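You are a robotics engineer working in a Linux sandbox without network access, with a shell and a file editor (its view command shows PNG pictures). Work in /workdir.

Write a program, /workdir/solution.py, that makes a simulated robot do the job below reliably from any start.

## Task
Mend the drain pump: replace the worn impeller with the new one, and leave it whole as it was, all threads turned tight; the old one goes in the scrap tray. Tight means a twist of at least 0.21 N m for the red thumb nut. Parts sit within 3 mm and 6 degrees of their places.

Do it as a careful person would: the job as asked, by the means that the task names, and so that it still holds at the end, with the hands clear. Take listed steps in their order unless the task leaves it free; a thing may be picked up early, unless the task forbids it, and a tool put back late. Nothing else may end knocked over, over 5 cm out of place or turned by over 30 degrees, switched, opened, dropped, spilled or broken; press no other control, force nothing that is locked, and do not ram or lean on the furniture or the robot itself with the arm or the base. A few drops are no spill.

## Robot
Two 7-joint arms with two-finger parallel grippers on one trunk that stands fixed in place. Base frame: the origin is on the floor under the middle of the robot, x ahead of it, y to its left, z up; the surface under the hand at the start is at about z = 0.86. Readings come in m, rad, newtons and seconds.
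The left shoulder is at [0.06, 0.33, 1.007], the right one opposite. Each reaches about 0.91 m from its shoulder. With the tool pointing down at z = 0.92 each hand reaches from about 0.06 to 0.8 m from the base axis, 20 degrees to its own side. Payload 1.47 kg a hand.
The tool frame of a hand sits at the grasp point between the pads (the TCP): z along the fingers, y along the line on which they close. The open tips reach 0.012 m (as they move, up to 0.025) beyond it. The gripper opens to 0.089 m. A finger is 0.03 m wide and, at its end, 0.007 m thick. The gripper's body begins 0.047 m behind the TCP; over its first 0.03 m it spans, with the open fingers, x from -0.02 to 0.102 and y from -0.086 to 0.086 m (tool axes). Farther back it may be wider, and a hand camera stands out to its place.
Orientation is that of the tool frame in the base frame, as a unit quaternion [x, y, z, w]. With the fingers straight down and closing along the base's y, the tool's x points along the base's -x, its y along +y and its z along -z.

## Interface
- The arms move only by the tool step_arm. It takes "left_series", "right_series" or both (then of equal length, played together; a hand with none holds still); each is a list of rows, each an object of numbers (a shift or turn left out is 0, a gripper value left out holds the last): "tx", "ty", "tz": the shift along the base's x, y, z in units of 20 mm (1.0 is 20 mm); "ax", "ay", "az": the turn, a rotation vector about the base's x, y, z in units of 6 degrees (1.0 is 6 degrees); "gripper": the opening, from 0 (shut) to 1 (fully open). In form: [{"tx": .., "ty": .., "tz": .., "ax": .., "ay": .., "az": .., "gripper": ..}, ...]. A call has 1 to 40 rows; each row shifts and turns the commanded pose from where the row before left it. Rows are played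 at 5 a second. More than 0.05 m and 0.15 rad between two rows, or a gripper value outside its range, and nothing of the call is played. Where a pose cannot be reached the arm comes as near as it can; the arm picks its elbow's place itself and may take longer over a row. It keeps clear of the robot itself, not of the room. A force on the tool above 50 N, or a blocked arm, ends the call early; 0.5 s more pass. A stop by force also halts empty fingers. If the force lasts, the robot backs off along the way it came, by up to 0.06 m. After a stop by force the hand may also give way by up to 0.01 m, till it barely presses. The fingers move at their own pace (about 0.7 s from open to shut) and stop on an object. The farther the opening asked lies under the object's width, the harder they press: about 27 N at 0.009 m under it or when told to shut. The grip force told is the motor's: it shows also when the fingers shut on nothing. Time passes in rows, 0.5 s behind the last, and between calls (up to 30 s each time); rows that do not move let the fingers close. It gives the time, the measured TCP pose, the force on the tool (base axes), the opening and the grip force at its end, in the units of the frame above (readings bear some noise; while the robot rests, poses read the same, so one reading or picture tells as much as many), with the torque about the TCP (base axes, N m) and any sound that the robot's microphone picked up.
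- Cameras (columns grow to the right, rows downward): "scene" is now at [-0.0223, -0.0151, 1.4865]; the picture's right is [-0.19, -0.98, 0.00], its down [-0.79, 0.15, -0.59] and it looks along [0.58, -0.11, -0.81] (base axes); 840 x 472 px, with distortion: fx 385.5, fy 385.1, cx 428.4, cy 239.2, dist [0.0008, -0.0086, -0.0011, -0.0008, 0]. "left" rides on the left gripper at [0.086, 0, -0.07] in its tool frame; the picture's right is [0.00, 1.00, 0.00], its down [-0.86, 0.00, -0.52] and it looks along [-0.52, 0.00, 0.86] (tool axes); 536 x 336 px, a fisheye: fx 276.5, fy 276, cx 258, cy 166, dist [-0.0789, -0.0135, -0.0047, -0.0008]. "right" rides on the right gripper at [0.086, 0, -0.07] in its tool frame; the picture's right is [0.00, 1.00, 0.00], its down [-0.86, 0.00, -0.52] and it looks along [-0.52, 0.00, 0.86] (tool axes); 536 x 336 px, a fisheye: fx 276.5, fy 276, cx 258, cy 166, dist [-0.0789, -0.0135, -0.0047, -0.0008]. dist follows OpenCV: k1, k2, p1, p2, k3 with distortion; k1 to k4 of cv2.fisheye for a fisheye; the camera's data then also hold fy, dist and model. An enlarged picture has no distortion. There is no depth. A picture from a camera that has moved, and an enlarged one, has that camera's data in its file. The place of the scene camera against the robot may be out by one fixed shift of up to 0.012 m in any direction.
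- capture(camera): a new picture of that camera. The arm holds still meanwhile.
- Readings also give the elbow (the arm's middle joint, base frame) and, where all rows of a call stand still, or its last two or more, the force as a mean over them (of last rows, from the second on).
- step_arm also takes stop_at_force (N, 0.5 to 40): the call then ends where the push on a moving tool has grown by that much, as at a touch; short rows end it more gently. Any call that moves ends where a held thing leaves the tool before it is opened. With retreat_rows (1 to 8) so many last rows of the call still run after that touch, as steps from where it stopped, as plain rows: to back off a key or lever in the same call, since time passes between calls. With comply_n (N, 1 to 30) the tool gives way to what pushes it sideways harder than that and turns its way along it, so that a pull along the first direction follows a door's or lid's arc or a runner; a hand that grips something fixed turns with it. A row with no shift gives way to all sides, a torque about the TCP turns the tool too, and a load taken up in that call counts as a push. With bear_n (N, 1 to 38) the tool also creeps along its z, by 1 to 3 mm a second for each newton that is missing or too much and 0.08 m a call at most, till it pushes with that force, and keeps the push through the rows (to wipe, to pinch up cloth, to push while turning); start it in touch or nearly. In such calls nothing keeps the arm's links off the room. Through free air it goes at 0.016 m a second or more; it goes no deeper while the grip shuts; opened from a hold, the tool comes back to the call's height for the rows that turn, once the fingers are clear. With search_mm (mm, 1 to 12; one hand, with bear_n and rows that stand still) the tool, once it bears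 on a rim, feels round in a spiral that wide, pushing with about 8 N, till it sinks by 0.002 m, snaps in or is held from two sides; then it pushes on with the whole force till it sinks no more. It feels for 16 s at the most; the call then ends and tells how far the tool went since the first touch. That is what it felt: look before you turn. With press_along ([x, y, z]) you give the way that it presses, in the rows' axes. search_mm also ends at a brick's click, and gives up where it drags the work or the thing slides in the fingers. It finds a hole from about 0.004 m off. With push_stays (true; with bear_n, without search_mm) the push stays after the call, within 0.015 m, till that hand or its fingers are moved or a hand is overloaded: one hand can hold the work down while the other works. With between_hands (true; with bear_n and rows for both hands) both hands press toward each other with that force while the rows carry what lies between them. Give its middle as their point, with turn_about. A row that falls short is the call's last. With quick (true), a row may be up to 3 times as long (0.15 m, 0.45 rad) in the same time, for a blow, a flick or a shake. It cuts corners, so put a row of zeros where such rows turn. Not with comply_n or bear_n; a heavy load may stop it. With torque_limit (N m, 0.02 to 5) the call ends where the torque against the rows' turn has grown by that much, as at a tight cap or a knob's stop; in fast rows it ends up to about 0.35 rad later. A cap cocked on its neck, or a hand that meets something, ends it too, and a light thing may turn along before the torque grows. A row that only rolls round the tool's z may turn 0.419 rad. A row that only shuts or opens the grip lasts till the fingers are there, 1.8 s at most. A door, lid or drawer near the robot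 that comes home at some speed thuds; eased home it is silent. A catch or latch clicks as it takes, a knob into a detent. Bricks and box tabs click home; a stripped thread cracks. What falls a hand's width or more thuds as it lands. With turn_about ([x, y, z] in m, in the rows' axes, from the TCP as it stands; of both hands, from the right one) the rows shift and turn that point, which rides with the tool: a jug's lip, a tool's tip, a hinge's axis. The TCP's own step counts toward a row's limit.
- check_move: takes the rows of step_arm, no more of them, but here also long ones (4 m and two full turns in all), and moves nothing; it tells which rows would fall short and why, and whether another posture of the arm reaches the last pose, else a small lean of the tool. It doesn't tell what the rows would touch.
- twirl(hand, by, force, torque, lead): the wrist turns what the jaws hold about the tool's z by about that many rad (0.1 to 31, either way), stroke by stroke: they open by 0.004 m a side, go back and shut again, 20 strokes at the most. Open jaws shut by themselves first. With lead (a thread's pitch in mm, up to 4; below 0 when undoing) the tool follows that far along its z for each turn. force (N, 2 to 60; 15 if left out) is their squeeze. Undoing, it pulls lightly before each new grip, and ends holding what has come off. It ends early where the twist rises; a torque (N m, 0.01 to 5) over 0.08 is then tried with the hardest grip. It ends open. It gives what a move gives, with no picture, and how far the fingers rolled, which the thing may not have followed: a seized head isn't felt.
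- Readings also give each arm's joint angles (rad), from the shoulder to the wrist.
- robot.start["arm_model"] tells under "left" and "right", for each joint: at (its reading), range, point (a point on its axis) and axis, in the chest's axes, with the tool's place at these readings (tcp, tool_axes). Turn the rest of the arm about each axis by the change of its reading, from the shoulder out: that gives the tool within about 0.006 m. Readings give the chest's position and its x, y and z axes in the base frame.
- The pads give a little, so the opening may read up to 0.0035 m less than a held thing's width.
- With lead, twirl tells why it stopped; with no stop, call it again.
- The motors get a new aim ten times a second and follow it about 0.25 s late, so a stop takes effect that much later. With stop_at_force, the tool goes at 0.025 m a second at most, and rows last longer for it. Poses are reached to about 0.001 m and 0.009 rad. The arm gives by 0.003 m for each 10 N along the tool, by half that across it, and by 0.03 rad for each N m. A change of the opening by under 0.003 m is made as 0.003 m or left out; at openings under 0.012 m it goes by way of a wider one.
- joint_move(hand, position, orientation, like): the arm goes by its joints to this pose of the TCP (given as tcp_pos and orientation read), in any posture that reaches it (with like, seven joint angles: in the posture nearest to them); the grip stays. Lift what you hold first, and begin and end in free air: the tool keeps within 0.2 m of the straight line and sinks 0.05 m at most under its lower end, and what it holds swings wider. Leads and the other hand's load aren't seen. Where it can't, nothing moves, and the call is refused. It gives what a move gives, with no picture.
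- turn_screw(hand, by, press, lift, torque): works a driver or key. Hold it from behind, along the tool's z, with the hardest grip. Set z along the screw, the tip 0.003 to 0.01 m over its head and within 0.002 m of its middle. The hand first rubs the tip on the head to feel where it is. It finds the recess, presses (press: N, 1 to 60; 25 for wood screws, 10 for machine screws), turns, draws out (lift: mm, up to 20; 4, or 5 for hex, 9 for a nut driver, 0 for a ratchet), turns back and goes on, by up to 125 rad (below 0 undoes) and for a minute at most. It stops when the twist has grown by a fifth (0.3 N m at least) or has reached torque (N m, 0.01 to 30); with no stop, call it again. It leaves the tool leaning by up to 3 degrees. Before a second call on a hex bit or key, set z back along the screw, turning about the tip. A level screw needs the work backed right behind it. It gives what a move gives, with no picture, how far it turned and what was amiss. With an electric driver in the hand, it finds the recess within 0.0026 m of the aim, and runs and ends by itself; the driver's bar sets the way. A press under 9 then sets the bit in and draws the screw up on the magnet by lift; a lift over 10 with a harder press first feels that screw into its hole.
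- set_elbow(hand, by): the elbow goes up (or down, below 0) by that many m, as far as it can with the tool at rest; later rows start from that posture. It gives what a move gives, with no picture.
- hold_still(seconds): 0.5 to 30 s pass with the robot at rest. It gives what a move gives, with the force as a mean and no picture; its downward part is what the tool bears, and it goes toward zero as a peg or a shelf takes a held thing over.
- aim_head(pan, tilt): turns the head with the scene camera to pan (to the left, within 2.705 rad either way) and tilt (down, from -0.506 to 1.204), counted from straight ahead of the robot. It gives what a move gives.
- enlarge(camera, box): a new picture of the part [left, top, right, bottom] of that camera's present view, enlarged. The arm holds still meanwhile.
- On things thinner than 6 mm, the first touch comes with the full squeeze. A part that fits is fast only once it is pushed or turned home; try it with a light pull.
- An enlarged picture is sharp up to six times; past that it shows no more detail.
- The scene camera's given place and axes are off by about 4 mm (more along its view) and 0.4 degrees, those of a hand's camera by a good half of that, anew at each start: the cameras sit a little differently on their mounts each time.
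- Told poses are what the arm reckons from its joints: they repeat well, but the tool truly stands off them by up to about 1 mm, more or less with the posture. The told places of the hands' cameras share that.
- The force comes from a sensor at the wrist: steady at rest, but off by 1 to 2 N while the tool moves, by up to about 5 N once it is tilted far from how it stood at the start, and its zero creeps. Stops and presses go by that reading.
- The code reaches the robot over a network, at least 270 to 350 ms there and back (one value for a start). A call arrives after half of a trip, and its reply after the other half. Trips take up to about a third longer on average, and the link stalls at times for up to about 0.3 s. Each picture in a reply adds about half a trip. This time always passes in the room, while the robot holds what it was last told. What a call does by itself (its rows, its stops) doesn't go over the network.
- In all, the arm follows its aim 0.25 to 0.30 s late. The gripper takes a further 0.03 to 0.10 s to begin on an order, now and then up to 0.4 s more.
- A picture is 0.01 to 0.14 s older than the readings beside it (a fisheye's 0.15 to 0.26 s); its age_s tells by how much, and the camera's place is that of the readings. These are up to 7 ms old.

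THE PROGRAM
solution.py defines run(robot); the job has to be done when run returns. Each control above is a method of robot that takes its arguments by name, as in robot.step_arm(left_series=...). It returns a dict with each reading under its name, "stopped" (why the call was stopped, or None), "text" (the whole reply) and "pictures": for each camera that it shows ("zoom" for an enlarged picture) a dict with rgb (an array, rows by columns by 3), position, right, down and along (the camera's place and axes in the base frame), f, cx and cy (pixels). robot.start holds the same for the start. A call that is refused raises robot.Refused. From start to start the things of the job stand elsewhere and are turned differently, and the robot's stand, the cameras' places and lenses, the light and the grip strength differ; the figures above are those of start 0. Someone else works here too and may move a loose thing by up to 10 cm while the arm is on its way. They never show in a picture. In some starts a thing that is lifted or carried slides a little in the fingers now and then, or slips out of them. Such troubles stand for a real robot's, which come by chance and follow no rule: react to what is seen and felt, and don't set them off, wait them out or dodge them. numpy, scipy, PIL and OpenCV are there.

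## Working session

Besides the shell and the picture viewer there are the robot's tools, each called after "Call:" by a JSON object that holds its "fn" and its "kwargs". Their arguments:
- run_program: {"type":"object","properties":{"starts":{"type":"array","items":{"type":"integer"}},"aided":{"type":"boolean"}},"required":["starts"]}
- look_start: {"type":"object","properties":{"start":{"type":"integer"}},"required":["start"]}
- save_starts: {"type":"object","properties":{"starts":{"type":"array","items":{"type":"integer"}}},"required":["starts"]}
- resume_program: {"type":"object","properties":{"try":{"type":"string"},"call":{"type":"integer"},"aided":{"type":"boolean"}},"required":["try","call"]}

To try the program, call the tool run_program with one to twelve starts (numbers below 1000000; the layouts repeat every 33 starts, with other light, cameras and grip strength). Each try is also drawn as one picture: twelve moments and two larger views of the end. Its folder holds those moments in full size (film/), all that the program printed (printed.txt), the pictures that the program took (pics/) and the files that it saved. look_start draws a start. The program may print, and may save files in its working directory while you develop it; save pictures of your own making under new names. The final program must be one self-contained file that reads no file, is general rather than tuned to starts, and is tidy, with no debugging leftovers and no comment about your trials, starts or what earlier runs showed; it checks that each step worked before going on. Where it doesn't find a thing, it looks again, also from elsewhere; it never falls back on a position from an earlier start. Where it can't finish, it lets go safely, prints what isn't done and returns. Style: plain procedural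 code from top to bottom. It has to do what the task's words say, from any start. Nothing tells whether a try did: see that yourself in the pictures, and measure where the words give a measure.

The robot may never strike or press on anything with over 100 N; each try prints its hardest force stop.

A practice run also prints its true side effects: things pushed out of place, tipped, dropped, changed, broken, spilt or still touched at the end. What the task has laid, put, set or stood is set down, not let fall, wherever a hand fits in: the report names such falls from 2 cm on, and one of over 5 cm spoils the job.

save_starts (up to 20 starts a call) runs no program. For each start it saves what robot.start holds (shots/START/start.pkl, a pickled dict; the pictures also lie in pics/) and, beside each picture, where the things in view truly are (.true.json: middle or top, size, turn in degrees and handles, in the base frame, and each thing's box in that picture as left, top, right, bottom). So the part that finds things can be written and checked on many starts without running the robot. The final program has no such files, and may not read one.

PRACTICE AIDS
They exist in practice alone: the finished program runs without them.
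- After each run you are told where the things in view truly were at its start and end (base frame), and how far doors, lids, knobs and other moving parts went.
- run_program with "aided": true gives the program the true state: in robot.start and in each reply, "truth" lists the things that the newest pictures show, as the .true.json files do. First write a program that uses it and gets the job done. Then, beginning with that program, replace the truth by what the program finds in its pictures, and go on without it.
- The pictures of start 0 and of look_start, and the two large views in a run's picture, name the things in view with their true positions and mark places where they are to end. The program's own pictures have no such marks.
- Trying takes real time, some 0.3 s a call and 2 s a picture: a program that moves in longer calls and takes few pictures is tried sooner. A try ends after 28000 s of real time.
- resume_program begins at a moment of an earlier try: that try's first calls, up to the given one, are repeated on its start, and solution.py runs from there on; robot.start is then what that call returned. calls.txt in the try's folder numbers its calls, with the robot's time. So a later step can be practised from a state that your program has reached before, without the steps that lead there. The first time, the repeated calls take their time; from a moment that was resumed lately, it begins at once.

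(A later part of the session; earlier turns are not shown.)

Call:
{"fn": "run_program", "kwargs": {"starts": [300,301,302,303,304,305,306,307,308,309], "aided": true}}

```text
start 300: the program ran to its end; ended at 1428 s after 633 calls; force stops 0; side effects: none; picture: runs/046_start300/film.png
truly, at the start (base frame, m): drain pump motor middle [0.393, -0.143, 0.934], turned -98.0 degrees; new impeller middle [0.35, 0.062, 0.877], turned 84.0 degrees; pump cover middle [0.382, -0.142, 0.976], turned -98.0 degrees; red thumb nut middle [0.4, -0.091, 0.995], turned -98.0 degrees; red thumb nut middle [0.385, -0.196, 0.995], turned -98.0 degrees; drain scrap top [0.485, 0.16, 0.864], turned 90.0 degrees; spares dish middle [0.35, 0.062, 0.866], turned 84.0 degrees; scrap tray middle [0.485, 0.16, 0.866], turned 90.0 degrees; button back middle [0.568, 0.034, 0.862], turned 90.0 degrees; button back middle [0.579, 0.079, 0.862], turned 90.0 degrees; button back middle [0.597, 0.001, 0.862], turned 90.0 degrees; silver bangle middle [0.6, 0.19, 0.864], turned 90.0 degrees; cloth button shell middle [0.622, 0.052, 0.862], turned 90.0 degrees; button back middle [0.576, -0.056, 0.862], turned 90.0 degrees; button press ram middle [0.78, -0.02, 1.123], slid to -0.0 (shut 0.0, open 0.092); cloth button shell middle [0.638, 0.098, 0.862], turned 90.0 degrees
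truly, at the end (base frame, m): drain pump motor middle [0.384, -0.137, 0.934], turned -99.0 degrees; new impeller middle [0.384, -0.137, 0.943], turned 83.0 degrees; pump cover middle [0.374, -0.136, 0.976], turned -99.0 degrees; red thumb nut middle [0.393, -0.085, 0.995], turned -72.0 degrees; red thumb nut middle [0.376, -0.19, 0.995], turned -98.0 degrees; worn impeller middle [0.486, 0.159, 0.877], turned -167.0 degrees; drain scrap top [0.485, 0.16, 0.864], turned 90.0 degrees; pump leaflet middle [0.386, -0.51, 0.993], turned -90.0 degrees
truly, parts that move: button press ram slides from 0 (shut) to 92 (open) mm: -0 at the start, -0 to -0 on the way, -0 at the end; bobbin winder power switch turns from 0 (shut) to 50 (open) degrees: -0 at the start, -0 to -0 on the way, -0 at the end
take off the cover: the cover slipped out of the fingers
take off the strainer: the strainer slipped out of the fingers
put the worn impeller in the tray: the worn impeller slipped out of the fingers
The nuts bear 0.34 and 0.40 N m.

start 301: the program ran to its end; ended at 1395 s after 612 calls; force stops 0; side effects: none; picture: runs/046_start301/film.png
truly, at the start (base frame, m): drain pump motor middle [0.386, -0.179, 0.934], turned -77.0 degrees; new impeller middle [0.308, 0.022, 0.877], turned 84.0 degrees; pump cover middle [0.375, -0.181, 0.976], turned -77.0 degrees; red thumb nut middle [0.374, -0.127, 0.995], turned -77.0 degrees; red thumb nut middle [0.397, -0.231, 0.995], turned -77.0 degrees; drain scrap top [0.435, 0.06, 0.864], turned 90.0 degrees; spares dish middle [0.308, 0.022, 0.866], turned 84.0 degrees; scrap tray middle [0.435, 0.06, 0.866], turned 90.0 degrees; button back middle [0.529, -0.021, 0.862], turned 90.0 degrees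; button back middle [0.518, -0.066, 0.862], turned 90.0 degrees; silver bangle middle [0.55, 0.09, 0.864], turned 90.0 degrees; button back middle [0.547, -0.099, 0.862], turned 90.0 degrees; cloth button shell middle [0.572, -0.048, 0.862], turned 90.0 degrees; cloth button shell middle [0.588, -0.002, 0.862], turned 90.0 degrees; folded glasses middle [0.55, 0.23, 0.881], turned -100.0 degrees; button back middle [0.526, -0.156, 0.862], turned 90.0 degrees
truly, at the end (base frame, m): drain pump motor middle [0.384, -0.179, 0.934], turned -77.0 degrees; new impeller middle [0.385, -0.179, 0.943], turned 98.0 degrees; pump cover middle [0.375, -0.182, 0.976], turned -77.0 degrees; red thumb nut middle [0.373, -0.128, 0.995], turned -77.0 degrees; red thumb nut middle [0.396, -0.231, 0.995], turned -71.0 degrees; worn impeller middle [0.434, 0.06, 0.877], turned -49.0 degrees; drain scrap top [0.435, 0.06, 0.864], turned 90.0 degrees; pump leaflet middle [0.349, -0.558, 0.993], turned -88.0 degrees; ironing press dial middle [0.469, 0.56, 0.893], turned to 0.0 degrees (shut 0.0, open 150.0)
truly, parts that move: ironing press dial turns from 0 (shut) to 150 (open) degrees: 0 at the start, 0 to 0 on the way, 0 at the end; button press ram slides from 0 (shut) to 92 (open) mm: -0 at the start, -0 to -0 on the way, -0 at the end; ultrasonic cleaner start button slides from 0 (shut) to 3 (open) mm: -0 at the start, -0 to -0 on the way, -0 at the end
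take off the first nut: the first nut slipped out of the fingers
take off the strainer: the strainer slipped out of the fingers
screw on the first nut: the first nut slipped out of the fingers
The nuts bear 0.37 and 0.38 N m.

start 302: the program ran to its end; ended at 1476 s after 645 calls; force stops 0; side effects: none; picture: runs/046_start302/film.png
truly, at the start (base frame, m): drain pump motor middle [0.465, -0.065, 0.934], turned -121.0 degrees; new impeller middle [0.397, 0.138, 0.877], turned 100.0 degrees; pump cover middle [0.456, -0.059, 0.976], turned -121.0 degrees; red thumb nut middle [0.493, -0.02, 0.995], turned -121.0 degrees; red thumb nut middle [0.438, -0.11, 0.995], turned -121.0 degrees; drain scrap top [0.535, 0.11, 0.864], turned 90.0 degrees; spares dish middle [0.397, 0.138, 0.866], turned 100.0 degrees; scrap tray middle [0.535, 0.11, 0.866], turned 90.0 degrees; button back middle [0.629, 0.029, 0.862], turned 90.0 degrees; button back middle [0.618, -0.016, 0.862], turned 90.0 degrees; silver bangle middle [0.65, 0.14, 0.864], turned 90.0 degrees; folded glasses middle [0.65, 0.28, 0.881], turned -100.0 degrees; button back middle [0.647, -0.049, 0.862], turned 90.0 degrees; cloth button shell middle [0.672, 0.002, 0.862], turned 90.0 degrees; cloth button shell middle [0.688, 0.048, 0.862], turned 90.0 degrees; button back middle [0.626, -0.106, 0.862], turned 90.0 degrees
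truly, at the end (base frame, m): drain pump motor middle [0.465, -0.065, 0.934], turned -121.0 degrees; new impeller middle [0.465, -0.065, 0.943], turned 60.0 degrees; pump cover middle [0.456, -0.058, 0.976], turned -121.0 degrees; red thumb nut middle [0.492, -0.019, 0.995], turned -162.0 degrees; red thumb nut middle [0.437, -0.11, 0.995], turned 170.0 degrees; worn impeller middle [0.536, 0.11, 0.877], turned 161.0 degrees; drain scrap top [0.535, 0.11, 0.864], turned 90.0 degrees; pump leaflet middle [0.421, -0.517, 0.993], turned -92.0 degrees
truly, parts that move: button press ram slides from 0 (shut) to 92 (open) mm: -0 at the start, -0 to -0 on the way, -0 at the end
take off the cover: the cover slipped out of the fingers
take off the strainer: the strainer slipped out of the fingers
put back the strainer: the strainer slipped out of the fingers
put back the strainer: the fingers missed the strainer
The nuts bear 0.41 and 0.45 N m.

start 303: the program ran to its end; ended at 2005 s after 822 calls; force stops 0; side effects: none; picture: runs/046_start303/film.png
truly, at the start (base frame, m): drain pump motor middle [0.425, -0.068, 0.934], turned -83.0 degrees; new impeller middle [0.308, 0.202, 0.877], turned 84.0 degrees; pump cover middle [0.414, -0.07, 0.976], turned -83.0 degrees; red thumb nut middle [0.418, -0.016, 0.995], turned -83.0 degrees; red thumb nut middle [0.432, -0.121, 0.995], turned -83.0 degrees; drain scrap top [0.435, 0.16, 0.864], turned 90.0 degrees; scrap tray middle [0.435, 0.16, 0.866], turned 90.0 degrees; spares dish middle [0.308, 0.202, 0.866], turned 84.0 degrees; button back middle [0.529, 0.079, 0.862], turned 90.0 degrees; button back middle [0.518, 0.034, 0.862], turned 90.0 degrees; silver bangle middle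 [0.55, 0.19, 0.864], turned 90.0 degrees; button back middle [0.547, 0.001, 0.862], turned 90.0 degrees; cloth button shell middle [0.572, 0.052, 0.862], turned 90.0 degrees; cloth button shell middle [0.588, 0.098, 0.862], turned 90.0 degrees; button press ram middle [0.73, -0.02, 1.123], slid to -0.0 (shut 0.0, open 0.092); button back middle [0.526, -0.056, 0.862], turned 90.0 degrees
truly, at the end (base frame, m): drain pump motor middle [0.423, -0.068, 0.934], turned -82.0 degrees; new impeller middle [0.424, -0.068, 0.943], turned 38.0 degrees; pump cover middle [0.413, -0.069, 0.976], turned -82.0 degrees; red thumb nut middle [0.416, -0.016, 0.995], turned -132.0 degrees; red thumb nut middle [0.43, -0.121, 0.995], turned -44.0 degrees; worn impeller middle [0.435, 0.16, 0.877], turned 161.0 degrees; drain scrap top [0.435, 0.16, 0.864], turned 90.0 degrees; pump leaflet middle [0.538, -0.685, 0.993], turned -62.0 degrees; ironing press dial middle [0.469, 0.66, 0.893], turned to 0.0 degrees (shut 0.0, open 150.0)
truly, parts that move: button press ram slides from 0 (shut) to 92 (open) mm: -0 at the start, -0 to -0 on the way, -0 at the end; ironing press dial turns from 0 (shut) to 150 (open) degrees: 0 at the start, 0 to 0 on the way, 0 at the end
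take off the first nut: the first nut slipped out of the fingers
take off the second nut: the second nut slipped out of the fingers
take off the second nut: the fingers met something on their way down
take off the second nut: the fingers met something on their way down
take off the second nut: the fingers met something on their way down
take off the second nut: the fingers met something on their way down
take off the second nut: the fingers met something on their way down
take off the cover: the cover slipped out of the fingers
fit the new impeller: the new impeller slipped out of the fingers
fit the new impeller: the new impeller is not where it seems to be
The nuts bear 0.47 and 0.39 N m.

start 304: the program ran to its end; ended at 2416 s after 921 calls; force stops 0; side effects: none; picture: runs/046_start304/film.png
truly, at the start (base frame, m): drain pump motor middle [0.47, -0.068, 0.934], turned -81.0 degrees; new impeller middle [0.379, 0.128, 0.877], turned 83.0 degrees; pump cover middle [0.459, -0.069, 0.976], turned -81.0 degrees; red thumb nut middle [0.461, -0.015, 0.995], turned -81.0 degrees; red thumb nut middle [0.478, -0.12, 0.995], turned -81.0 degrees; drain scrap top [0.535, 0.11, 0.864], turned 90.0 degrees; spares dish middle [0.379, 0.128, 0.866], turned 83.0 degrees; pump leaflet middle [0.432, -0.505, 0.993], turned -87.0 degrees
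truly, at the end (base frame, m): drain pump motor middle [0.468, -0.068, 0.934], turned -81.0 degrees; new impeller middle [0.468, -0.068, 0.943], turned 92.0 degrees; pump cover middle [0.458, -0.069, 0.977], turned -81.0 degrees; red thumb nut middle [0.46, -0.016, 0.997], turned 153.0 degrees; red thumb nut middle [0.477, -0.12, 0.995], turned -108.0 degrees; worn impeller middle [0.535, 0.109, 0.877], turned -154.0 degrees; drain scrap top [0.535, 0.11, 0.864], turned 90.0 degrees; pump leaflet middle [0.432, -0.505, 0.993], turned -87.0 degrees
truly, parts that move: button press ram slides from 0 (shut) to 92 (open) mm: -0 at the start, -0 to -0 on the way, -0 at the end; ultrasonic cleaner start button slides from 0 (shut) to 3 (open) mm: -0 at the start, -0 to -0 on the way, -0 at the end
take off the second nut: the second nut slipped out of the fingers
take off the strainer: the strainer slipped out of the fingers
put the worn impeller in the tray: the worn impeller slipped out of the fingers
fit the new impeller: the new impeller slipped out of the fingers
fit the new impeller: the new impeller is not where it seems to be
fit the new impeller: the new impeller is not where it seems to be
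fit the new impeller: the new impeller is not where it seems to be
fit the new impeller: the new impeller is not where it seems to be
fit the new impeller: the new impeller is not where it seems to be
fit the new impeller: the new impeller is not where it seems to be
put back the strainer: the strainer slipped out of the fingers
put back the cover: the cover slipped out of the fingers
The nuts bear 0.37 and 0.34 N m.

start 305: the program ran to its end; ended at 1608 s after 712 calls; force stops 0; side effects: none; picture: runs/046_start305/film.png
truly, at the start (base frame, m): drain pump motor middle [0.445, -0.111, 0.934], turned -126.0 degrees; new impeller middle [0.391, 0.132, 0.877], turned 84.0 degrees; pump cover middle [0.436, -0.104, 0.976], turned -126.0 degrees; red thumb nut middle [0.476, -0.068, 0.995], turned -126.0 degrees; red thumb nut middle [0.414, -0.154, 0.995], turned -126.0 degrees; drain scrap top [0.535, 0.11, 0.864], turned 90.0 degrees; spares dish middle [0.391, 0.132, 0.866], turned 84.0 degrees; scrap tray middle [0.535, 0.11, 0.866], turned 90.0 degrees; pump leaflet middle [0.457, -0.523, 0.993], turned -88.0 degrees; button back middle [0.629, 0.029, 0.862], turned 90.0 degrees; button back middle [0.618, -0.016, 0.862], turned 90.0 degrees; silver bangle middle [0.65, 0.14, 0.864], turned 90.0 degrees; button back middle [0.626, -0.106, 0.862], turned 90.0 degrees
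truly, at the end (base frame, m): drain pump motor middle [0.446, -0.11, 0.934], turned -126.0 degrees; new impeller middle [0.446, -0.11, 0.943], turned 53.0 degrees; pump cover middle [0.437, -0.104, 0.976], turned -126.0 degrees; red thumb nut middle [0.477, -0.067, 0.995], turned -87.0 degrees; red thumb nut middle [0.415, -0.153, 0.995], turned 171.0 degrees; worn impeller middle [0.537, 0.11, 0.877], turned 21.0 degrees; drain scrap top [0.535, 0.11, 0.864], turned 90.0 degrees; pump leaflet middle [0.457, -0.523, 0.993], turned -88.0 degrees
truly, parts that move: button press ram slides from 0 (shut) to 92 (open) mm: -0 at the start, -0 to -0 on the way, -0 at the end; ultrasonic cleaner start button slides from 0 (shut) to 3 (open) mm: -0 at the start, -0 to -0 on the way, -0 at the end
take off the first nut: the first nut slipped out of the fingers
put the worn impeller in the tray: the worn impeller slipped out of the fingers
put the worn impeller in the tray: the worn impeller slipped out of the fingers
The nuts bear 0.36 and 0.36 N m.

start 306: the program ran to its end; ended at 1574 s after 706 calls; force stops 0; side effects: none; picture: runs/046_start306/film.png
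truly, at the start (base frame, m): drain pump motor middle [0.353, -0.018, 0.934], turned -91.0 degrees; new impeller middle [0.348, 0.191, 0.877], turned 104.0 degrees; pump cover middle [0.342, -0.018, 0.976], turned -91.0 degrees; red thumb nut middle [0.354, 0.035, 0.995], turned -91.0 degrees; red thumb nut middle [0.352, -0.071, 0.995], turned -91.0 degrees; drain scrap top [0.485, 0.16, 0.864], turned 90.0 degrees; spares dish middle [0.348, 0.191, 0.866], turned 104.0 degrees; scrap tray middle [0.485, 0.16, 0.866], turned 90.0 degrees; button back middle [0.579, 0.079, 0.862], turned 90.0 degrees; button back middle [0.568, 0.034, 0.862], turned 90.0 degrees; silver bangle middle [0.6, 0.19, 0.864], turned 90.0 degrees; cloth button shell middle [0.622, 0.052, 0.862], turned 90.0 degrees; button back middle [0.597, 0.001, 0.862], turned 90.0 degrees; folded glasses middle [0.6, 0.33, 0.881], turned -100.0 degrees; cloth button shell middle [0.638, 0.098, 0.862], turned 90.0 degrees; button back middle [0.576, -0.056, 0.862], turned 90.0 degrees
truly, at the end (base frame, m): drain pump motor middle [0.354, -0.019, 0.934], turned -93.0 degrees; new impeller middle [0.354, -0.018, 0.943], turned 89.0 degrees; pump cover middle [0.344, -0.018, 0.976], turned -93.0 degrees; red thumb nut middle [0.357, 0.034, 0.995], turned -146.0 degrees; red thumb nut middle [0.351, -0.072, 0.995], turned -153.0 degrees; worn impeller middle [0.485, 0.16, 0.877], turned 23.0 degrees; drain scrap top [0.485, 0.16, 0.864], turned 90.0 degrees; pump leaflet middle [0.366, -0.531, 0.993], turned -91.0 degrees
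truly, parts that move: button press ram slides from 0 (shut) to 92 (open) mm: -0 at the start, -0 to -0 on the way, -0 at the end; ultrasonic cleaner start button slides from 0 (shut) to 3 (open) mm: -0 at the start, -0 to -0 on the way, -0 at the end
take off the first nut: the first nut slipped out of the fingers
put the worn impeller in the tray: the worn impeller slipped out of the fingers
put the worn impeller in the tray: the fingers missed the worn impeller
put the worn impeller in the tray: the worn impeller slipped out of the fingers
put back the strainer: the strainer slipped out of the fingers
The nuts bear 0.53 and 0.38 N m.

start 307: the program ran to its end; ended at 1457 s after 651 calls; force stops 0; side effects: none; picture: runs/046_start307/film.png
truly, at the start (base frame, m): drain pump motor middle [0.409, -0.096, 0.934], turned -137.0 degrees; new impeller middle [0.354, 0.118, 0.877], turned 89.0 degrees; pump cover middle [0.401, -0.088, 0.976], turned -137.0 degrees; red thumb nut middle [0.447, -0.06, 0.995], turned -137.0 degrees; red thumb nut middle [0.37, -0.132, 0.995], turned -137.0 degrees; drain scrap top [0.485, 0.16, 0.864], turned 90.0 degrees; spares dish middle [0.354, 0.118, 0.866], turned 89.0 degrees; scrap tray middle [0.485, 0.16, 0.866], turned 90.0 degrees; pump leaflet middle [0.416, -0.487, 0.993], turned -90.0 degrees; button back middle [0.579, 0.079, 0.862], turned 90.0 degrees; button back middle [0.568, 0.034, 0.862], turned 90.0 degrees; silver bangle middle [0.6, 0.19, 0.864], turned 90.0 degrees; button back middle [0.597, 0.001, 0.862], turned 90.0 degrees; cloth button shell middle [0.622, 0.052, 0.862], turned 90.0 degrees; cloth button shell middle [0.638, 0.098, 0.862], turned 90.0 degrees;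 button back middle [0.576, -0.056, 0.862], turned 90.0 degrees
truly, at the end (base frame, m): drain pump motor middle [0.409, -0.096, 0.934], turned -137.0 degrees; new impeller middle [0.409, -0.095, 0.943], turned 41.0 degrees; pump cover middle [0.401, -0.088, 0.976], turned -137.0 degrees; red thumb nut middle [0.448, -0.06, 0.995], turned 158.0 degrees; red thumb nut middle [0.37, -0.132, 0.995], turned 160.0 degrees; worn impeller middle [0.486, 0.159, 0.877], turned 164.0 degrees; drain scrap top [0.485, 0.16, 0.864], turned 90.0 degrees; pump leaflet middle [0.416, -0.487, 0.993], turned -90.0 degrees
truly, parts that move: button press ram slides from 0 (shut) to 92 (open) mm: -0 at the start, -0 to -0 on the way, -0 at the end
take off the first nut: the first nut slipped out of the fingers
take off the second nut: the second nut slipped out of the fingers
take off the cover: the cover slipped out of the fingers
screw on the first nut: the first nut slipped out of the fingers
The nuts bear 0.49 and 0.42 N m.

start 308: the program ran to its end; ended at 1753 s after 751 calls; force stops 1, the hardest at 50 N; side effects: none; picture: runs/046_start308/film.png
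truly, at the start (base frame, m): drain pump motor middle [0.424, -0.023, 0.934], turned -84.0 degrees; new impeller middle [0.309, 0.17, 0.877], turned 87.0 degrees; pump cover middle [0.414, -0.024, 0.976], turned -84.0 degrees; red thumb nut middle [0.419, 0.03, 0.995], turned -84.0 degrees; red thumb nut middle [0.43, -0.076, 0.995], turned -84.0 degrees; drain scrap top [0.435, 0.21, 0.864], turned 90.0 degrees; spares dish middle [0.309, 0.17, 0.866], turned 87.0 degrees; scrap tray middle [0.435, 0.21, 0.866], turned 90.0 degrees; button back middle [0.529, 0.129, 0.862], turned 90.0 degrees; button press ram middle [0.73, 0.03, 1.123], slid to -0.0 (shut 0.0, open 0.092); button back middle [0.518, 0.084, 0.862], turned 90.0 degrees; silver bangle middle [0.55, 0.24, 0.864], turned 90.0 degrees; button back middle [0.526, -0.006, 0.862], turned 90.0 degrees; red thread spool middle [0.58, -0.23, 0.885], turned 90.0 degrees; cloth button shell middle [0.572, 0.102, 0.862], turned 90.0 degrees; button back middle [0.547, 0.051, 0.862], turned 90.0 degrees
truly, at the end (base frame, m): drain pump motor middle [0.424, -0.023, 0.934], turned -84.0 degrees; new impeller middle [0.424, -0.023, 0.943], turned -145.0 degrees; pump cover middle [0.413, -0.024, 0.977], turned -85.0 degrees; red thumb nut middle [0.418, 0.03, 0.997], turned -43.0 degrees; red thumb nut middle [0.429, -0.076, 0.995], turned -101.0 degrees; worn impeller middle [0.436, 0.21, 0.877], turned 167.0 degrees; drain scrap top [0.435, 0.21, 0.864], turned 90.0 degrees; pump leaflet middle [0.502, -0.479, 0.993], turned -106.0 degrees
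truly, parts that move: button press ram slides from 0 (shut) to 92 (open) mm: -0 at the start, -0 to -0 on the way, -0 at the end; bobbin winder power switch turns from 0 (shut) to 50 (open) degrees: -0 at the start, -0 to -0 on the way, -0 at the end; ultrasonic cleaner lid turns from 0 (shut) to 100 (open) degrees: -0 at the start, -0 to -0 on the way, -0 at the end; ultrasonic cleaner start button slides from 0 (shut) to 3 (open) mm: -0 at the start, -0 to -0 on the way, -0 at the end
fit the new impeller: the new impeller slipped out of the fingers
fit the new impeller: the new impeller is not where it seems to be
fit the new impeller: the new impeller is not where it seems to be
fit the new impeller: the fingers missed the new impeller
screw on the first nut: the first nut slipped out of the fingers
screw on the first nut: the first nut has turned in the fingers
Not done: the first nut is tight, but upside down.
The nuts bear 0.29 and 0.40 N m.

start 309: the program ran to its end; ended at 1573 s after 694 calls; force stops 0; side effects: none; picture: runs/046_start309/film.png
truly, at the start (base frame, m): drain pump motor middle [0.523, -0.169, 0.934], turned -80.0 degrees; new impeller middle [0.394, 0.041, 0.877], turned 88.0 degrees; pump cover middle [0.512, -0.171, 0.976], turned -80.0 degrees; red thumb nut middle [0.514, -0.117, 0.995], turned -80.0 degrees; red thumb nut middle [0.532, -0.221, 0.995], turned -80.0 degrees; drain scrap top [0.535, 0.06, 0.864], turned 90.0 degrees; spares dish middle [0.394, 0.041, 0.866], turned 88.0 degrees; scrap tray middle [0.535, 0.06, 0.866], turned 90.0 degrees; button back middle [0.629, -0.021, 0.862], turned 90.0 degrees; button back middle [0.618, -0.066, 0.862], turned 90.0 degrees; silver bangle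 middle [0.65, 0.09, 0.864], turned 90.0 degrees; pump leaflet middle [0.432, -0.598, 0.993], turned -85.0 degrees
truly, at the end (base frame, m): drain pump motor middle [0.522, -0.169, 0.934], turned -80.0 degrees; new impeller middle [0.522, -0.169, 0.943], turned 101.0 degrees; pump cover middle [0.512, -0.17, 0.976], turned -80.0 degrees; red thumb nut middle [0.513, -0.117, 0.995], turned -171.0 degrees; red thumb nut middle [0.531, -0.221, 0.995], turned 36.0 degrees; worn impeller middle [0.535, 0.06, 0.877], turned 160.0 degrees; drain scrap top [0.535, 0.06, 0.864], turned 90.0 degrees; pump leaflet middle [0.432, -0.598, 0.993], turned -85.0 degrees
truly, parts that move: button press ram slides from 0 (shut) to 92 (open) mm: -0 at the start, -0 to -0 on the way, -0 at the end
take off the first nut: the first nut slipped out of the fingers
put the worn impeller in the tray: the worn impeller slipped out of the fingers
put the worn impeller in the tray: the worn impeller slipped out of the fingers
put back the strainer: the strainer slipped out of the fingers
The nuts bear 0.34 and 0.49 N m.
```

```bash
cd /workdir; for s in 304 308 303; do echo "### $s"; awk '/===== step 6/{f=1} /===== step 7/{f=0} f' runs/046_start$s/log.txt | grep "DROP\[\|TROUBLE\|laid\|fallen\|scan" | awk '{k=$4 $5 $6 $7} k!=p; {p=k}' | cut -c1-160 | head -14; done
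```

```text
### 304
!!!!! TROUBLE fit the new impeller the new impeller slipped out of the fingers ['put_in:1484', 'lower_into_pump:1450', 'find:1175', 'travel:689', 'go:667', 'che
  <61> fallen new impeller share=0.37 at=[480.7, -61.6, 981.2] yaw=-26.8 tilt=29.0 err=[107.1, -186.2, 115.6] dyaw=11.2 truetilt=0
  <64> fallen new impeller share=0.40 at=[526.1, -197.7, 858.6] yaw=-20.3 tilt=18.2 err=[150.3, -323.1, -6.0] dyaw=17.7 truetilt=0
  <67> scan new impeller share=0.00 at=[445.0, -81.6, 885.0] yaw=180.0 tilt=180.0 err=[66.0, -209.6, -5.0] dyaw=-22.0 truetilt=0
  <68> scan new impeller share=0.27 at=[451.1, -17.7, 860.1] yaw=11.6 tilt=0.0 err=[72.1, -145.7, -3.9] dyaw=-10.4 truetilt=0
  <69> scan new impeller share=0.45 at=[636.5, -215.8, 886.2] yaw=-29.8 tilt=140.8 err=[250.0, -340.5, -0.9] dyaw=8.2 truetilt=0
  <70> scan new impeller share=0.45 at=[526.3, -199.1, 860.5] yaw=-2.0 tilt=0.0 err=[147.3, -327.0, -3.5] dyaw=-24.0 truetilt=0
  <71> scan new impeller share=0.60 at=[520.5, -193.2, 893.7] yaw=150.0 tilt=134.7 err=[149.4, -325.9, 7.6] dyaw=8.0 truetilt=0
  <72> scan new impeller share=0.60 at=[528.4, -197.9, 884.6] yaw=0.0 tilt=0.0 err=[149.4, -325.9, 20.6] dyaw=-22.0 truetilt=0
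  <73> scan new impeller share=0.94 at=[481.4, -262.4, 891.7] yaw=-90.0 tilt=136.5 err=[102.0, -381.4, 5.3] dyaw=8.0 truetilt=0
  <74> scan new impeller share=0.94 at=[481.0, -253.4, 882.3] yaw=0.0 tilt=0.0 err=[102.0, -381.4, 18.3] dyaw=-22.0 truetilt=0
  <75> fallen new impeller share=0.25 at=[521.5, -211.4, 870.2] yaw=-3.4 tilt=28.5 err=[148.4, -337.5, 4.6] dyaw=-25.4 truetilt=0
!!!!! TROUBLE fit the new impeller the new impeller is not where it seems to be ['recover:1599', 'track_down:1117']
  <78> fallen new impeller share=0.44 at=[476.4, -80.5, 986.4] yaw=-180.0 tilt=176.8 err=[97.8, -209.1, 96.5] dyaw=-22.0 truetilt=0
### 308
!!!!! TROUBLE fit the new impeller the new impeller slipped out of the fingers ['put_in:1484', 'lower_into_pump:1450', 'find:1175', 'travel:689', 'go:667', 'che
  <34> fallen new impeller share=0.52 at=[434.3, -14.9, 985.0] yaw=180.0 tilt=178.9 err=[126.4, -183.7, 95.0] dyaw=30.0 truetilt=0
  <37> fallen new impeller share=0.40 at=[455.8, -20.3, 866.9] yaw=-23.1 tilt=11.1 err=[146.6, -191.5, 2.6] dyaw=6.9 truetilt=0
  <40> scan new impeller share=0.67 at=[270.8, -108.0, 887.2] yaw=18.9 tilt=122.5 err=[-48.1, -275.8, 3.2] dyaw=-11.1 truetilt=0
  <41> scan new impeller share=0.67 at=[259.9, -106.8, 880.2] yaw=0.0 tilt=0.0 err=[-48.1, -275.8, 16.2] dyaw=30.0 truetilt=0
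  <42> scan new impeller share=0.60 at=[591.1, -117.4, 872.8] yaw=0.4 tilt=145.5 err=[275.8, -287.1, -15.0] dyaw=-29.6 truetilt=0
  <43> scan new impeller share=0.60 at=[583.8, -118.1, 862.0] yaw=0.0 tilt=0.0 err=[275.8, -287.1, -2.0] dyaw=30.0 truetilt=0
  <44> scan new impeller share=0.47 at=[588.0, -117.8, 881.3] yaw=0.0 tilt=139.6 err=[271.6, -286.9, -5.6] dyaw=-30.0 truetilt=0
  <45> scan new impeller share=0.47 at=[579.6, -117.9, 871.4] yaw=0.0 tilt=0.0 err=[271.6, -286.9, 7.4] dyaw=30.0 truetilt=0
  <46> scan new impeller share=0.86 at=[518.3, -257.0, 870.9] yaw=-105.0 tilt=134.4 err=[212.9, -417.1, -15.2] dyaw=-15.0 truetilt=0
  <47> scan new impeller share=0.86 at=[520.9, -248.1, 861.8] yaw=0.0 tilt=0.0 err=[212.9, -417.1, -2.2] dyaw=30.0 truetilt=0
  <48> fallen new impeller share=0.35 at=[579.2, -229.6, 885.4] yaw=134.0 tilt=127.9 err=[279.7, -404.4, 0.4] dyaw=-16.0 truetilt=0
!!!!! TROUBLE fit the new impeller the new impeller is not where it seems to be ['recover:1599', 'track_down:1117']
  <51> fallen new impeller share=0.54 at=[436.6, -13.3, 985.6] yaw=30.4 tilt=146.3 err=[122.8, -186.6, 97.8] dyaw=0.4 truetilt=0
### 303
!!!!! TROUBLE fit the new impeller the new impeller slipped out of the fingers ['put_in:1484', 'lower_into_pump:1450', 'find:1175', 'travel:689', 'go:667', 'che
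  <89> fallen new impeller share=0.43 at=[437.3, -59.8, 985.4] yaw=15.5 tilt=146.1 err=[124.4, -264.9, 97.6] dyaw=-8.5 truetilt=0
  <92> fallen new impeller share=0.30 at=[462.0, -117.9, 870.2] yaw=40.0 tilt=15.4 err=[151.7, -317.8, 5.7] dyaw=16.0 truetilt=0
  <95> scan new impeller share=0.60 at=[251.1, -127.3, 883.8] yaw=-29.7 tilt=134.0 err=[-62.2, -321.4, -2.2] dyaw=6.3 truetilt=0
  <96> scan new impeller share=0.60 at=[244.8, -120.4, 874.8] yaw=0.0 tilt=0.0 err=[-62.2, -321.4, 10.8] dyaw=-24.0 truetilt=0
  <97> scan new impeller share=0.55 at=[460.8, -117.1, 882.9] yaw=-26.1 tilt=152.9 err=[148.2, -319.9, -5.7] dyaw=9.9 truetilt=0
  <98> scan new impeller share=0.55 at=[455.2, -118.9, 871.3] yaw=0.0 tilt=0.0 err=[148.2, -319.9, 7.3] dyaw=-24.0 truetilt=0
  <99> scan new impeller share=0.58 at=[589.9, -167.3, 877.7] yaw=0.0 tilt=138.0 err=[274.2, -368.6, -9.0] dyaw=-24.0 truetilt=0
  <100> scan new impeller share=0.58 at=[581.2, -167.6, 868.0] yaw=0.0 tilt=0.0 err=[274.2, -368.6, 4.0] dyaw=-24.0 truetilt=0
  <101> scan new impeller share=0.51 at=[243.1, -165.8, 885.6] yaw=179.7 tilt=175.0 err=[-63.2, -366.0, -4.4] dyaw=-24.3 truetilt=0
  <102> scan new impeller share=0.51 at=[243.8, -165.0, 872.6] yaw=0.0 tilt=0.0 err=[-63.2, -366.0, 8.6] dyaw=-24.0 truetilt=0
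  <103> scan new impeller share=0.90 at=[309.8, -93.3, 882.7] yaw=179.9 tilt=132.6 err=[12.3, -293.7, -3.1] dyaw=-24.1 truetilt=0
  <104> scan new impeller share=0.90 at=[319.3, -92.7, 873.9] yaw=0.0 tilt=0.0 err=[12.3, -293.7, 9.9] dyaw=-24.0 truetilt=0
  <105> fallen new impeller share=0.25 at=[258.9, -120.8, 892.0] yaw=-30.3 tilt=134.2 err=[-57.3, -320.4, 6.0] dyaw=5.7 truetilt=0
```

```bash
cd /workdir; awk '/===== step 9/{f=1} f' runs/046_start308/log.txt | grep -v "^  \[" | awk '{k=$4 $5 $6 $7 $2 $3} k!=p; {p=k}' | cut -c1-170 | head -70; grep -n "stopped.*\(50 N\|above\|limit\)" runs/046_start308/log.txt | head
```

```text
===== step 9 screw on the first nut calls=445 t=1093.8 wall=2209
  <108> glance first nut share=1.00 at=[420.4, -164.6, 860.1] yaw=-102.3 tilt=0.0 err=[0.4, -0.6, 0.1] dyaw=76.7 truetilt=0
arm room first nut 0.044
  <109> glance first nut share=1.00 at=[420.4, -164.6, 860.1] yaw=-102.3 tilt=0.0 err=[0.4, -0.6, 0.1] dyaw=76.7 truetilt=0
DROP[first nut,table,46]
!!!!! TROUBLE screw on the first nut the first nut slipped out of the fingers ['screw_on:1695', 'lower_into_pump:1450', 'find:1175', 'travel:689', 'go:667', 'check_hold:6
  <110> fallen first nut share=0.41 at=[461.3, 56.5, 1023.0] yaw=91.3 tilt=93.6 err=[74.2, 170.6, 150.5] dyaw=-143.7 truetilt=162
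DROP fits 0.35 0.41 94
  <113> fallen first nut share=0.00 at=[0.0, 0.0, 0.0] yaw=0.0 tilt=0.0 err=[-388.0, 122.0, -864.0] dyaw=125.0 truetilt=162
DROP fits 0.0 0.0 0
  <116> scan first nut share=0.48 at=[406.9, 162.6, 875.3] yaw=-149.7 tilt=35.3 err=[14.6, 282.9, 9.8] dyaw=-24.7 truetilt=162
  <117> scan first nut share=0.36 at=[402.6, 160.9, 881.8] yaw=0.0 tilt=0.0 err=[14.6, 282.9, 17.8] dyaw=125.0 truetilt=162
  <118> scan first nut share=0.87 at=[388.8, -128.8, 868.7] yaw=-179.7 tilt=163.0 err=[0.6, -4.5, -11.0] dyaw=-54.7 truetilt=162
  <119> scan first nut share=0.87 at=[388.6, -126.5, 861.0] yaw=0.0 tilt=0.0 err=[0.6, -4.5, -3.0] dyaw=125.0 truetilt=162
  <120> fallen first nut share=0.75 at=[388.1, -117.9, 859.3] yaw=2.9 tilt=18.6 err=[0.4, 1.6, -5.1] dyaw=127.9 truetilt=162
DROP fits 0.75 0.65 19
  <123> fallen first nut share=0.85 at=[388.2, -117.9, 859.6] yaw=2.3 tilt=17.7 err=[0.4, 1.6, -4.8] dyaw=127.3 truetilt=162
DROP fits 0.85 0.74 18
arm room first nut 0.066
  <126> glance pump share=0.75 at=[425.2, -23.5, 860.8] yaw=-83.6 tilt=0.1 err=[1.3, -0.5, 0.8] dyaw=0.4 truetilt=0
  <127> hold first nut share=0.89 at=[421.6, -8.5, 1056.5] yaw=173.7 tilt=17.3 err=[-0.3, -2.2, -4.9] dyaw=126.7 truetilt=162
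spots 0.021 0 {'first nut': [0.3, 0.004]}
bare 0.104 0.068 0.028
  <128> hold first nut share=0.84 at=[301.3, 1.8, 894.5] yaw=-149.3 tilt=17.3 err=[1.0, -1.2, -4.9] dyaw=126.7 truetilt=162
set down first nut [0.2996 0.0042 0.8563]
!!!!! TROUBLE screw on the first nut the first nut has turned in the fingers ['screw_on:1695', 'lower_into_pump:1454']
  <129> glance first nut share=0.82 at=[298.5, 5.7, 859.2] yaw=-149.0 tilt=0.0 err=[-0.5, 0.7, -0.8] dyaw=123.0 truetilt=180
arm room first nut 0.067
  <130> glance first nut share=0.74 at=[298.1, 6.4, 857.3] yaw=-149.0 tilt=0.0 err=[-0.9, 1.4, -2.7] dyaw=123.0 truetilt=180
  <131> glance pump share=0.69 at=[424.9, -23.4, 860.4] yaw=-83.5 tilt=0.0 err=[0.9, -0.4, 0.4] dyaw=0.5 truetilt=0
  <132> hold first nut share=0.72 at=[423.3, 1.1, 1062.1] yaw=172.8 tilt=0.5 err=[-0.8, 3.1, -0.9] dyaw=121.8 truetilt=180
  <133> slid first nut share=0.94 at=[423.9, -2.1, 1058.5] yaw=172.8 tilt=0.9 err=[-0.2, 0.1, -4.5] dyaw=121.8 truetilt=180
lowered first nut 0 1.3
  <134> glance pump share=0.75 at=[424.0, -23.2, 861.4] yaw=-84.4 tilt=0.1 err=[-0.2, -0.1, 1.4] dyaw=-0.4 truetilt=0
  <135> inspect first nut share=0.70 at=[418.3, 29.7, 983.6] yaw=-84.4 tilt=0.1 err=[0.3, -0.2, -5.4] dyaw=-43.4 truetilt=180
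height first nut -3.5
===== step 10 screw on the second nut calls=587 t=1426.8 wall=2824
  <136> glance second nut share=1.00 at=[524.9, -131.6, 860.3] yaw=-128.7 tilt=0.0 err=[-0.1, -0.6, 0.3] dyaw=79.3 truetilt=0
arm room second nut 0.019
  <137> glance second nut share=1.00 at=[525.0, -131.9, 860.3] yaw=-128.7 tilt=0.0 err=[-0.0, -0.9, 0.3] dyaw=79.3 truetilt=0
  <138> glance pump share=0.88 at=[424.3, -22.8, 861.5] yaw=-84.7 tilt=0.1 err=[0.3, 0.1, 1.5] dyaw=-0.7 truetilt=0
  <139> hold second nut share=1.00 at=[433.4, -105.3, 1062.2] yaw=-37.5 tilt=0.5 err=[0.3, -0.4, 0.2] dyaw=78.5 truetilt=0
lowered second nut 0 6.2
  <140> glance pump share=0.79 at=[424.2, -22.9, 860.1] yaw=-84.2 tilt=0.1 err=[0.1, -0.0, 0.1] dyaw=-0.2 truetilt=0
  <141> inspect second nut share=0.93 at=[429.3, -75.8, 986.8] yaw=-84.2 tilt=0.2 err=[0.2, 0.2, -0.2] dyaw=-43.2 truetilt=0
height second nut -0.3
===== step 11 tighten the nuts calls=663 t=1598.8 wall=3220
  <142> glance pump share=0.80 at=[424.0, -22.7, 860.1] yaw=-84.2 tilt=0.1 err=[-0.1, 0.1, 0.1] dyaw=-0.2 truetilt=0
  <143> inspect second nut share=0.93 at=[429.2, -75.7, 987.0] yaw=-84.2 tilt=0.2 err=[0.2, 0.3, -0.0] dyaw=-43.2 truetilt=0
height second nut -0.1
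wring second nut 0.14
wring second nut 0.38
  <144> glance pump share=0.69 at=[424.1, -23.3, 859.7] yaw=-84.4 tilt=0.1 err=[0.1, -0.3, -0.3] dyaw=-0.4 truetilt=0
  <145> inspect first nut share=0.71 at=[418.7, 29.5, 983.7] yaw=-84.4 tilt=0.1 err=[0.7, -0.5, -5.3] dyaw=-42.4 truetilt=179
height first nut -3.4
wring first nut 0.27
  <146> glance pump share=0.78 at=[424.0, -23.1, 860.2] yaw=-84.2 tilt=0.1 err=[-0.1, -0.2, 0.2] dyaw=-0.2 truetilt=0
  <147> inspect second nut share=0.93 at=[429.0, -76.1, 986.8] yaw=-84.2 tilt=0.3 err=[0.0, -0.1, -0.2] dyaw=15.8 truetilt=0
height second nut -0.2
wring second nut 0.4
  <148> glance pump share=0.72 at=[424.1, -23.2, 859.9] yaw=-84.3 tilt=0.1 err=[0.0, -0.2, -0.1] dyaw=-0.3 truetilt=0
  <149> inspect first nut share=0.69 at=[418.5, 29.4, 983.6] yaw=-84.3 tilt=0.1 err=[0.5, -0.6, -5.4] dyaw=-41.3 truetilt=179
height first nut -3.5
wring first nut 0.29
  <150> glance pump share=0.72 at=[423.8, -22.8, 860.1] yaw=-84.2 tilt=0.1 err=[-0.3, 0.1, 0.1] dyaw=-0.2 truetilt=0
  <151> inspect first nut share=0.67 at=[418.2, 29.8, 983.6] yaw=-84.2 tilt=0.1 err=[0.2, -0.2, -5.4] dyaw=-41.2 truetilt=179
height first nut -3.5
  <152> glance pump share=0.75 at=[424.3, -22.7, 860.0] yaw=-84.2 tilt=0.2 err=[0.1, 0.2, -0.0] dyaw=-0.2 truetilt=0
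  <153> inspect second nut share=0.91 at=[429.1, -75.6, 986.4] yaw=-84.2 tilt=0.2 err=[0.1, 0.4, -0.6] dyaw=16.8 truetilt=0
height second nut -0.6
```

```bash
cd /workdir; awk '/===== step 7/{f=1} f' runs/046_start304/log.txt | grep -v "^  \[\|glance\|arm room" | awk '{k=$4 $5 $6 $7 $2 $3} k!=p; {p=k}' | cut -c1-160 | head -70; grep -n "stopped" runs/046_start308/log.txt | grep -v "changed$\|change$\|stop_at_force" | cut -c1-220; echo; cat runs/03[128]*/log.txt runs/046*/log.txt | grep "^lowered.*nut\|^searched.*nut" | awk '{print int($NF*2+0.5)/2}' | sort -n | uniq -c | tr '\n' ';'
```

```text
===== step 7 put back the strainer calls=587 t=1655.2 wall=3054
DROP[strainer,table,50]
!!!!! TROUBLE put back the strainer the strainer slipped out of the fingers ['put_in:1484', 'lower_into_pump:1450', 'find:1175', 'travel:689', 'go:667', 'check_
  <188> fallen strainer share=0.25 at=[447.2, -85.8, 1000.3] yaw=104.6 tilt=94.9 err=[69.8, 80.6, 115.3] dyaw=-125.4 truetilt=0
DROP fits 0.0 0.25 95
  <191> fallen strainer share=0.86 at=[381.3, -190.5, 859.4] yaw=-80.9 tilt=0.3 err=[0.4, -1.4, -0.6] dyaw=49.1 truetilt=0
DROP fits 0.86 0.36 0
  <194> fallen strainer share=0.91 at=[381.3, -190.4, 859.5] yaw=-81.5 tilt=0.2 err=[0.2, -1.4, -0.5] dyaw=48.5 truetilt=0
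DROP fits 0.91 0.28 0
  <198> hold strainer share=0.93 at=[475.9, -97.9, 1029.6] yaw=-81.0 tilt=0.1 err=[-0.1, -0.9, -0.4] dyaw=48.0 truetilt=0
lowered strainer 0 -0.2
rubbed strainer 0 -0.7
  <200> inspect strainer share=0.74 at=[469.9, -68.4, 929.6] yaw=-80.8 tilt=0.5 err=[-0.0, -1.3, -0.4] dyaw=48.2 truetilt=0
height strainer -0.3
===== step 8 put back the cover calls=639 t=1782.6 wall=3249
DROP[cover,table,45]
!!!!! TROUBLE put back the cover the cover slipped out of the fingers ['put_in:1484', 'lower_into_pump:1450', 'find:1175', 'travel:689', 'go:667', 'check_hold:6
  <203> fallen cover share=0.26 at=[473.4, -32.7, 946.6] yaw=-81.9 tilt=14.4 err=[-120.0, 157.2, 87.3] dyaw=-17.9 truetilt=0
DROP fits 0.26 0.0 14
  <206> fallen cover share=0.36 at=[468.9, -88.9, 871.4] yaw=-80.6 tilt=10.4 err=[-138.5, 109.0, 9.2] dyaw=-16.6 truetilt=0
DROP fits 0.36 0.0 10
  <209> scan cover share=0.00 at=[0.0, 0.0, 0.0] yaw=0.0 tilt=0.0 err=[-591.0, 186.5, -860.0] dyaw=64.0 truetilt=0
  <210> scan cover share=0.95 at=[600.9, -192.6, 859.6] yaw=-63.9 tilt=0.0 err=[0.5, -0.2, -0.4] dyaw=0.1 truetilt=0
  <211> fallen cover share=0.96 at=[600.3, -193.3, 859.5] yaw=-64.0 tilt=0.2 err=[-0.2, -0.8, -0.5] dyaw=-0.0 truetilt=0
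DROP fits 0.96 0.0 0
  <214> fallen cover share=0.97 at=[600.4, -193.5, 859.5] yaw=-63.8 tilt=0.2 err=[-0.1, -1.0, -0.5] dyaw=0.2 truetilt=0
DROP fits 0.97 0.0 0
  <218> hold cover share=0.86 at=[439.4, -73.6, 1030.5] yaw=-80.3 tilt=0.4 err=[0.2, -0.3, 0.5] dyaw=0.7 truetilt=0
lowered cover 0 1.3
rubbed cover 0 0.6
  <220> inspect cover share=0.76 at=[470.2, -68.4, 938.3] yaw=-80.7 tilt=0.5 err=[-0.1, -1.4, -0.7] dyaw=0.3 truetilt=1
height cover 0.3
===== step 9 screw on the first nut calls=700 t=1941.3 wall=3492
  <224> hold first nut share=0.99 at=[466.1, -45.0, 1062.9] yaw=-37.9 tilt=0.6 err=[-0.0, -1.0, -0.1] dyaw=78.1 truetilt=1
lowered first nut 0 6.3
  <226> inspect first nut share=0.84 at=[460.0, -16.0, 991.9] yaw=-79.9 tilt=0.1 err=[0.0, -1.0, -0.1] dyaw=-98.9 truetilt=0
height first nut 5.1
  <228> inspect first nut share=0.84 at=[459.0, -15.7, 988.5] yaw=-80.1 tilt=0.1 err=[0.0, -0.7, -0.5] dyaw=126.9 truetilt=0
height first nut 1.7
===== step 10 screw on the second nut calls=785 t=2127.9 wall=3819
  <232> hold second nut share=0.98 at=[480.9, -150.1, 1063.4] yaw=-36.9 tilt=0.1 err=[-0.1, -0.2, 0.4] dyaw=68.1 truetilt=0
lowered second nut 0 6.3
  <234> inspect second nut share=0.87 at=[476.4, -120.9, 986.8] yaw=-80.5 tilt=0.1 err=[-0.6, -0.9, -0.2] dyaw=-46.5 truetilt=0
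height second nut -0.3
===== step 11 tighten the nuts calls=861 t=2301.4 wall=4177
  <236> inspect second nut share=0.86 at=[476.5, -120.8, 987.1] yaw=-80.2 tilt=0.1 err=[-0.6, -0.7, 0.1] dyaw=-46.2 truetilt=0
height second nut -0.0
wring second nut 0.16
wring second nut 0.34
  <238> inspect first nut share=0.91 at=[459.5, -16.4, 988.5] yaw=-80.5 tilt=0.0 err=[-0.5, -0.4, -0.5] dyaw=125.5 truetilt=1
height first nut 1.7
wring first nut 0.37
  <240> inspect second nut share=0.85 at=[476.3, -120.9, 986.8] yaw=-80.7 tilt=0.1 err=[-0.7, -0.9, -0.2] dyaw=28.3 truetilt=0
height second nut -0.3
wring second nut 0.34
  <242> inspect first nut share=0.88 at=[459.5, -16.5, 988.1] yaw=-80.3 tilt=0.0 err=[-0.5, -0.5, -0.9] dyaw=125.7 truetilt=1
height first nut 1.3
wring first nut 0.37
  <244> inspect first nut share=0.86 at=[459.4, -16.2, 989.1] yaw=-80.4 tilt=0.0 err=[-0.7, -0.2, 0.1] dyaw=126.6 truetilt=1
height first nut 2.2
  <246> inspect second nut share=0.82 at=[476.4, -120.9, 986.8] yaw=-80.6 tilt=0.2 err=[-0.6, -0.8, -0.2] dyaw=27.4 truetilt=0
height second nut -0.3
===== end calls=921 t=2416.1 wall=4408
464:  [398] t=992 r n=3 p=[424.6, -23.2, 966.0] yaw=67.4 e=[0.0, 0.0, 0.0] F=[0.0, -0.8, 2.4] T=[0.17, -0.04, -0.03] g=13.7 {'bear_n': 11, 'search_mm': 4} stopped in row 3 (right hand): it sank and bears again, or i
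584:  [491] t=1215 r n=2 p=[388.2, -121.0, 893.5] yaw=-74.3 e=[0.0, 0.0, 0.0] F=[0.4, -0.6, 1.1] T=[0.11, 0.04, -0.01] g=27.3  stopped in row 2 (right hand): the force on the tool passed 

      1 1;      1 1.5;      1 4.5;      3 5;      7 5.5;     32 6;     38 6.5;      2 7;      1 15.5;      4 20;      8 20.5;      9 21;      4 21.5;
```

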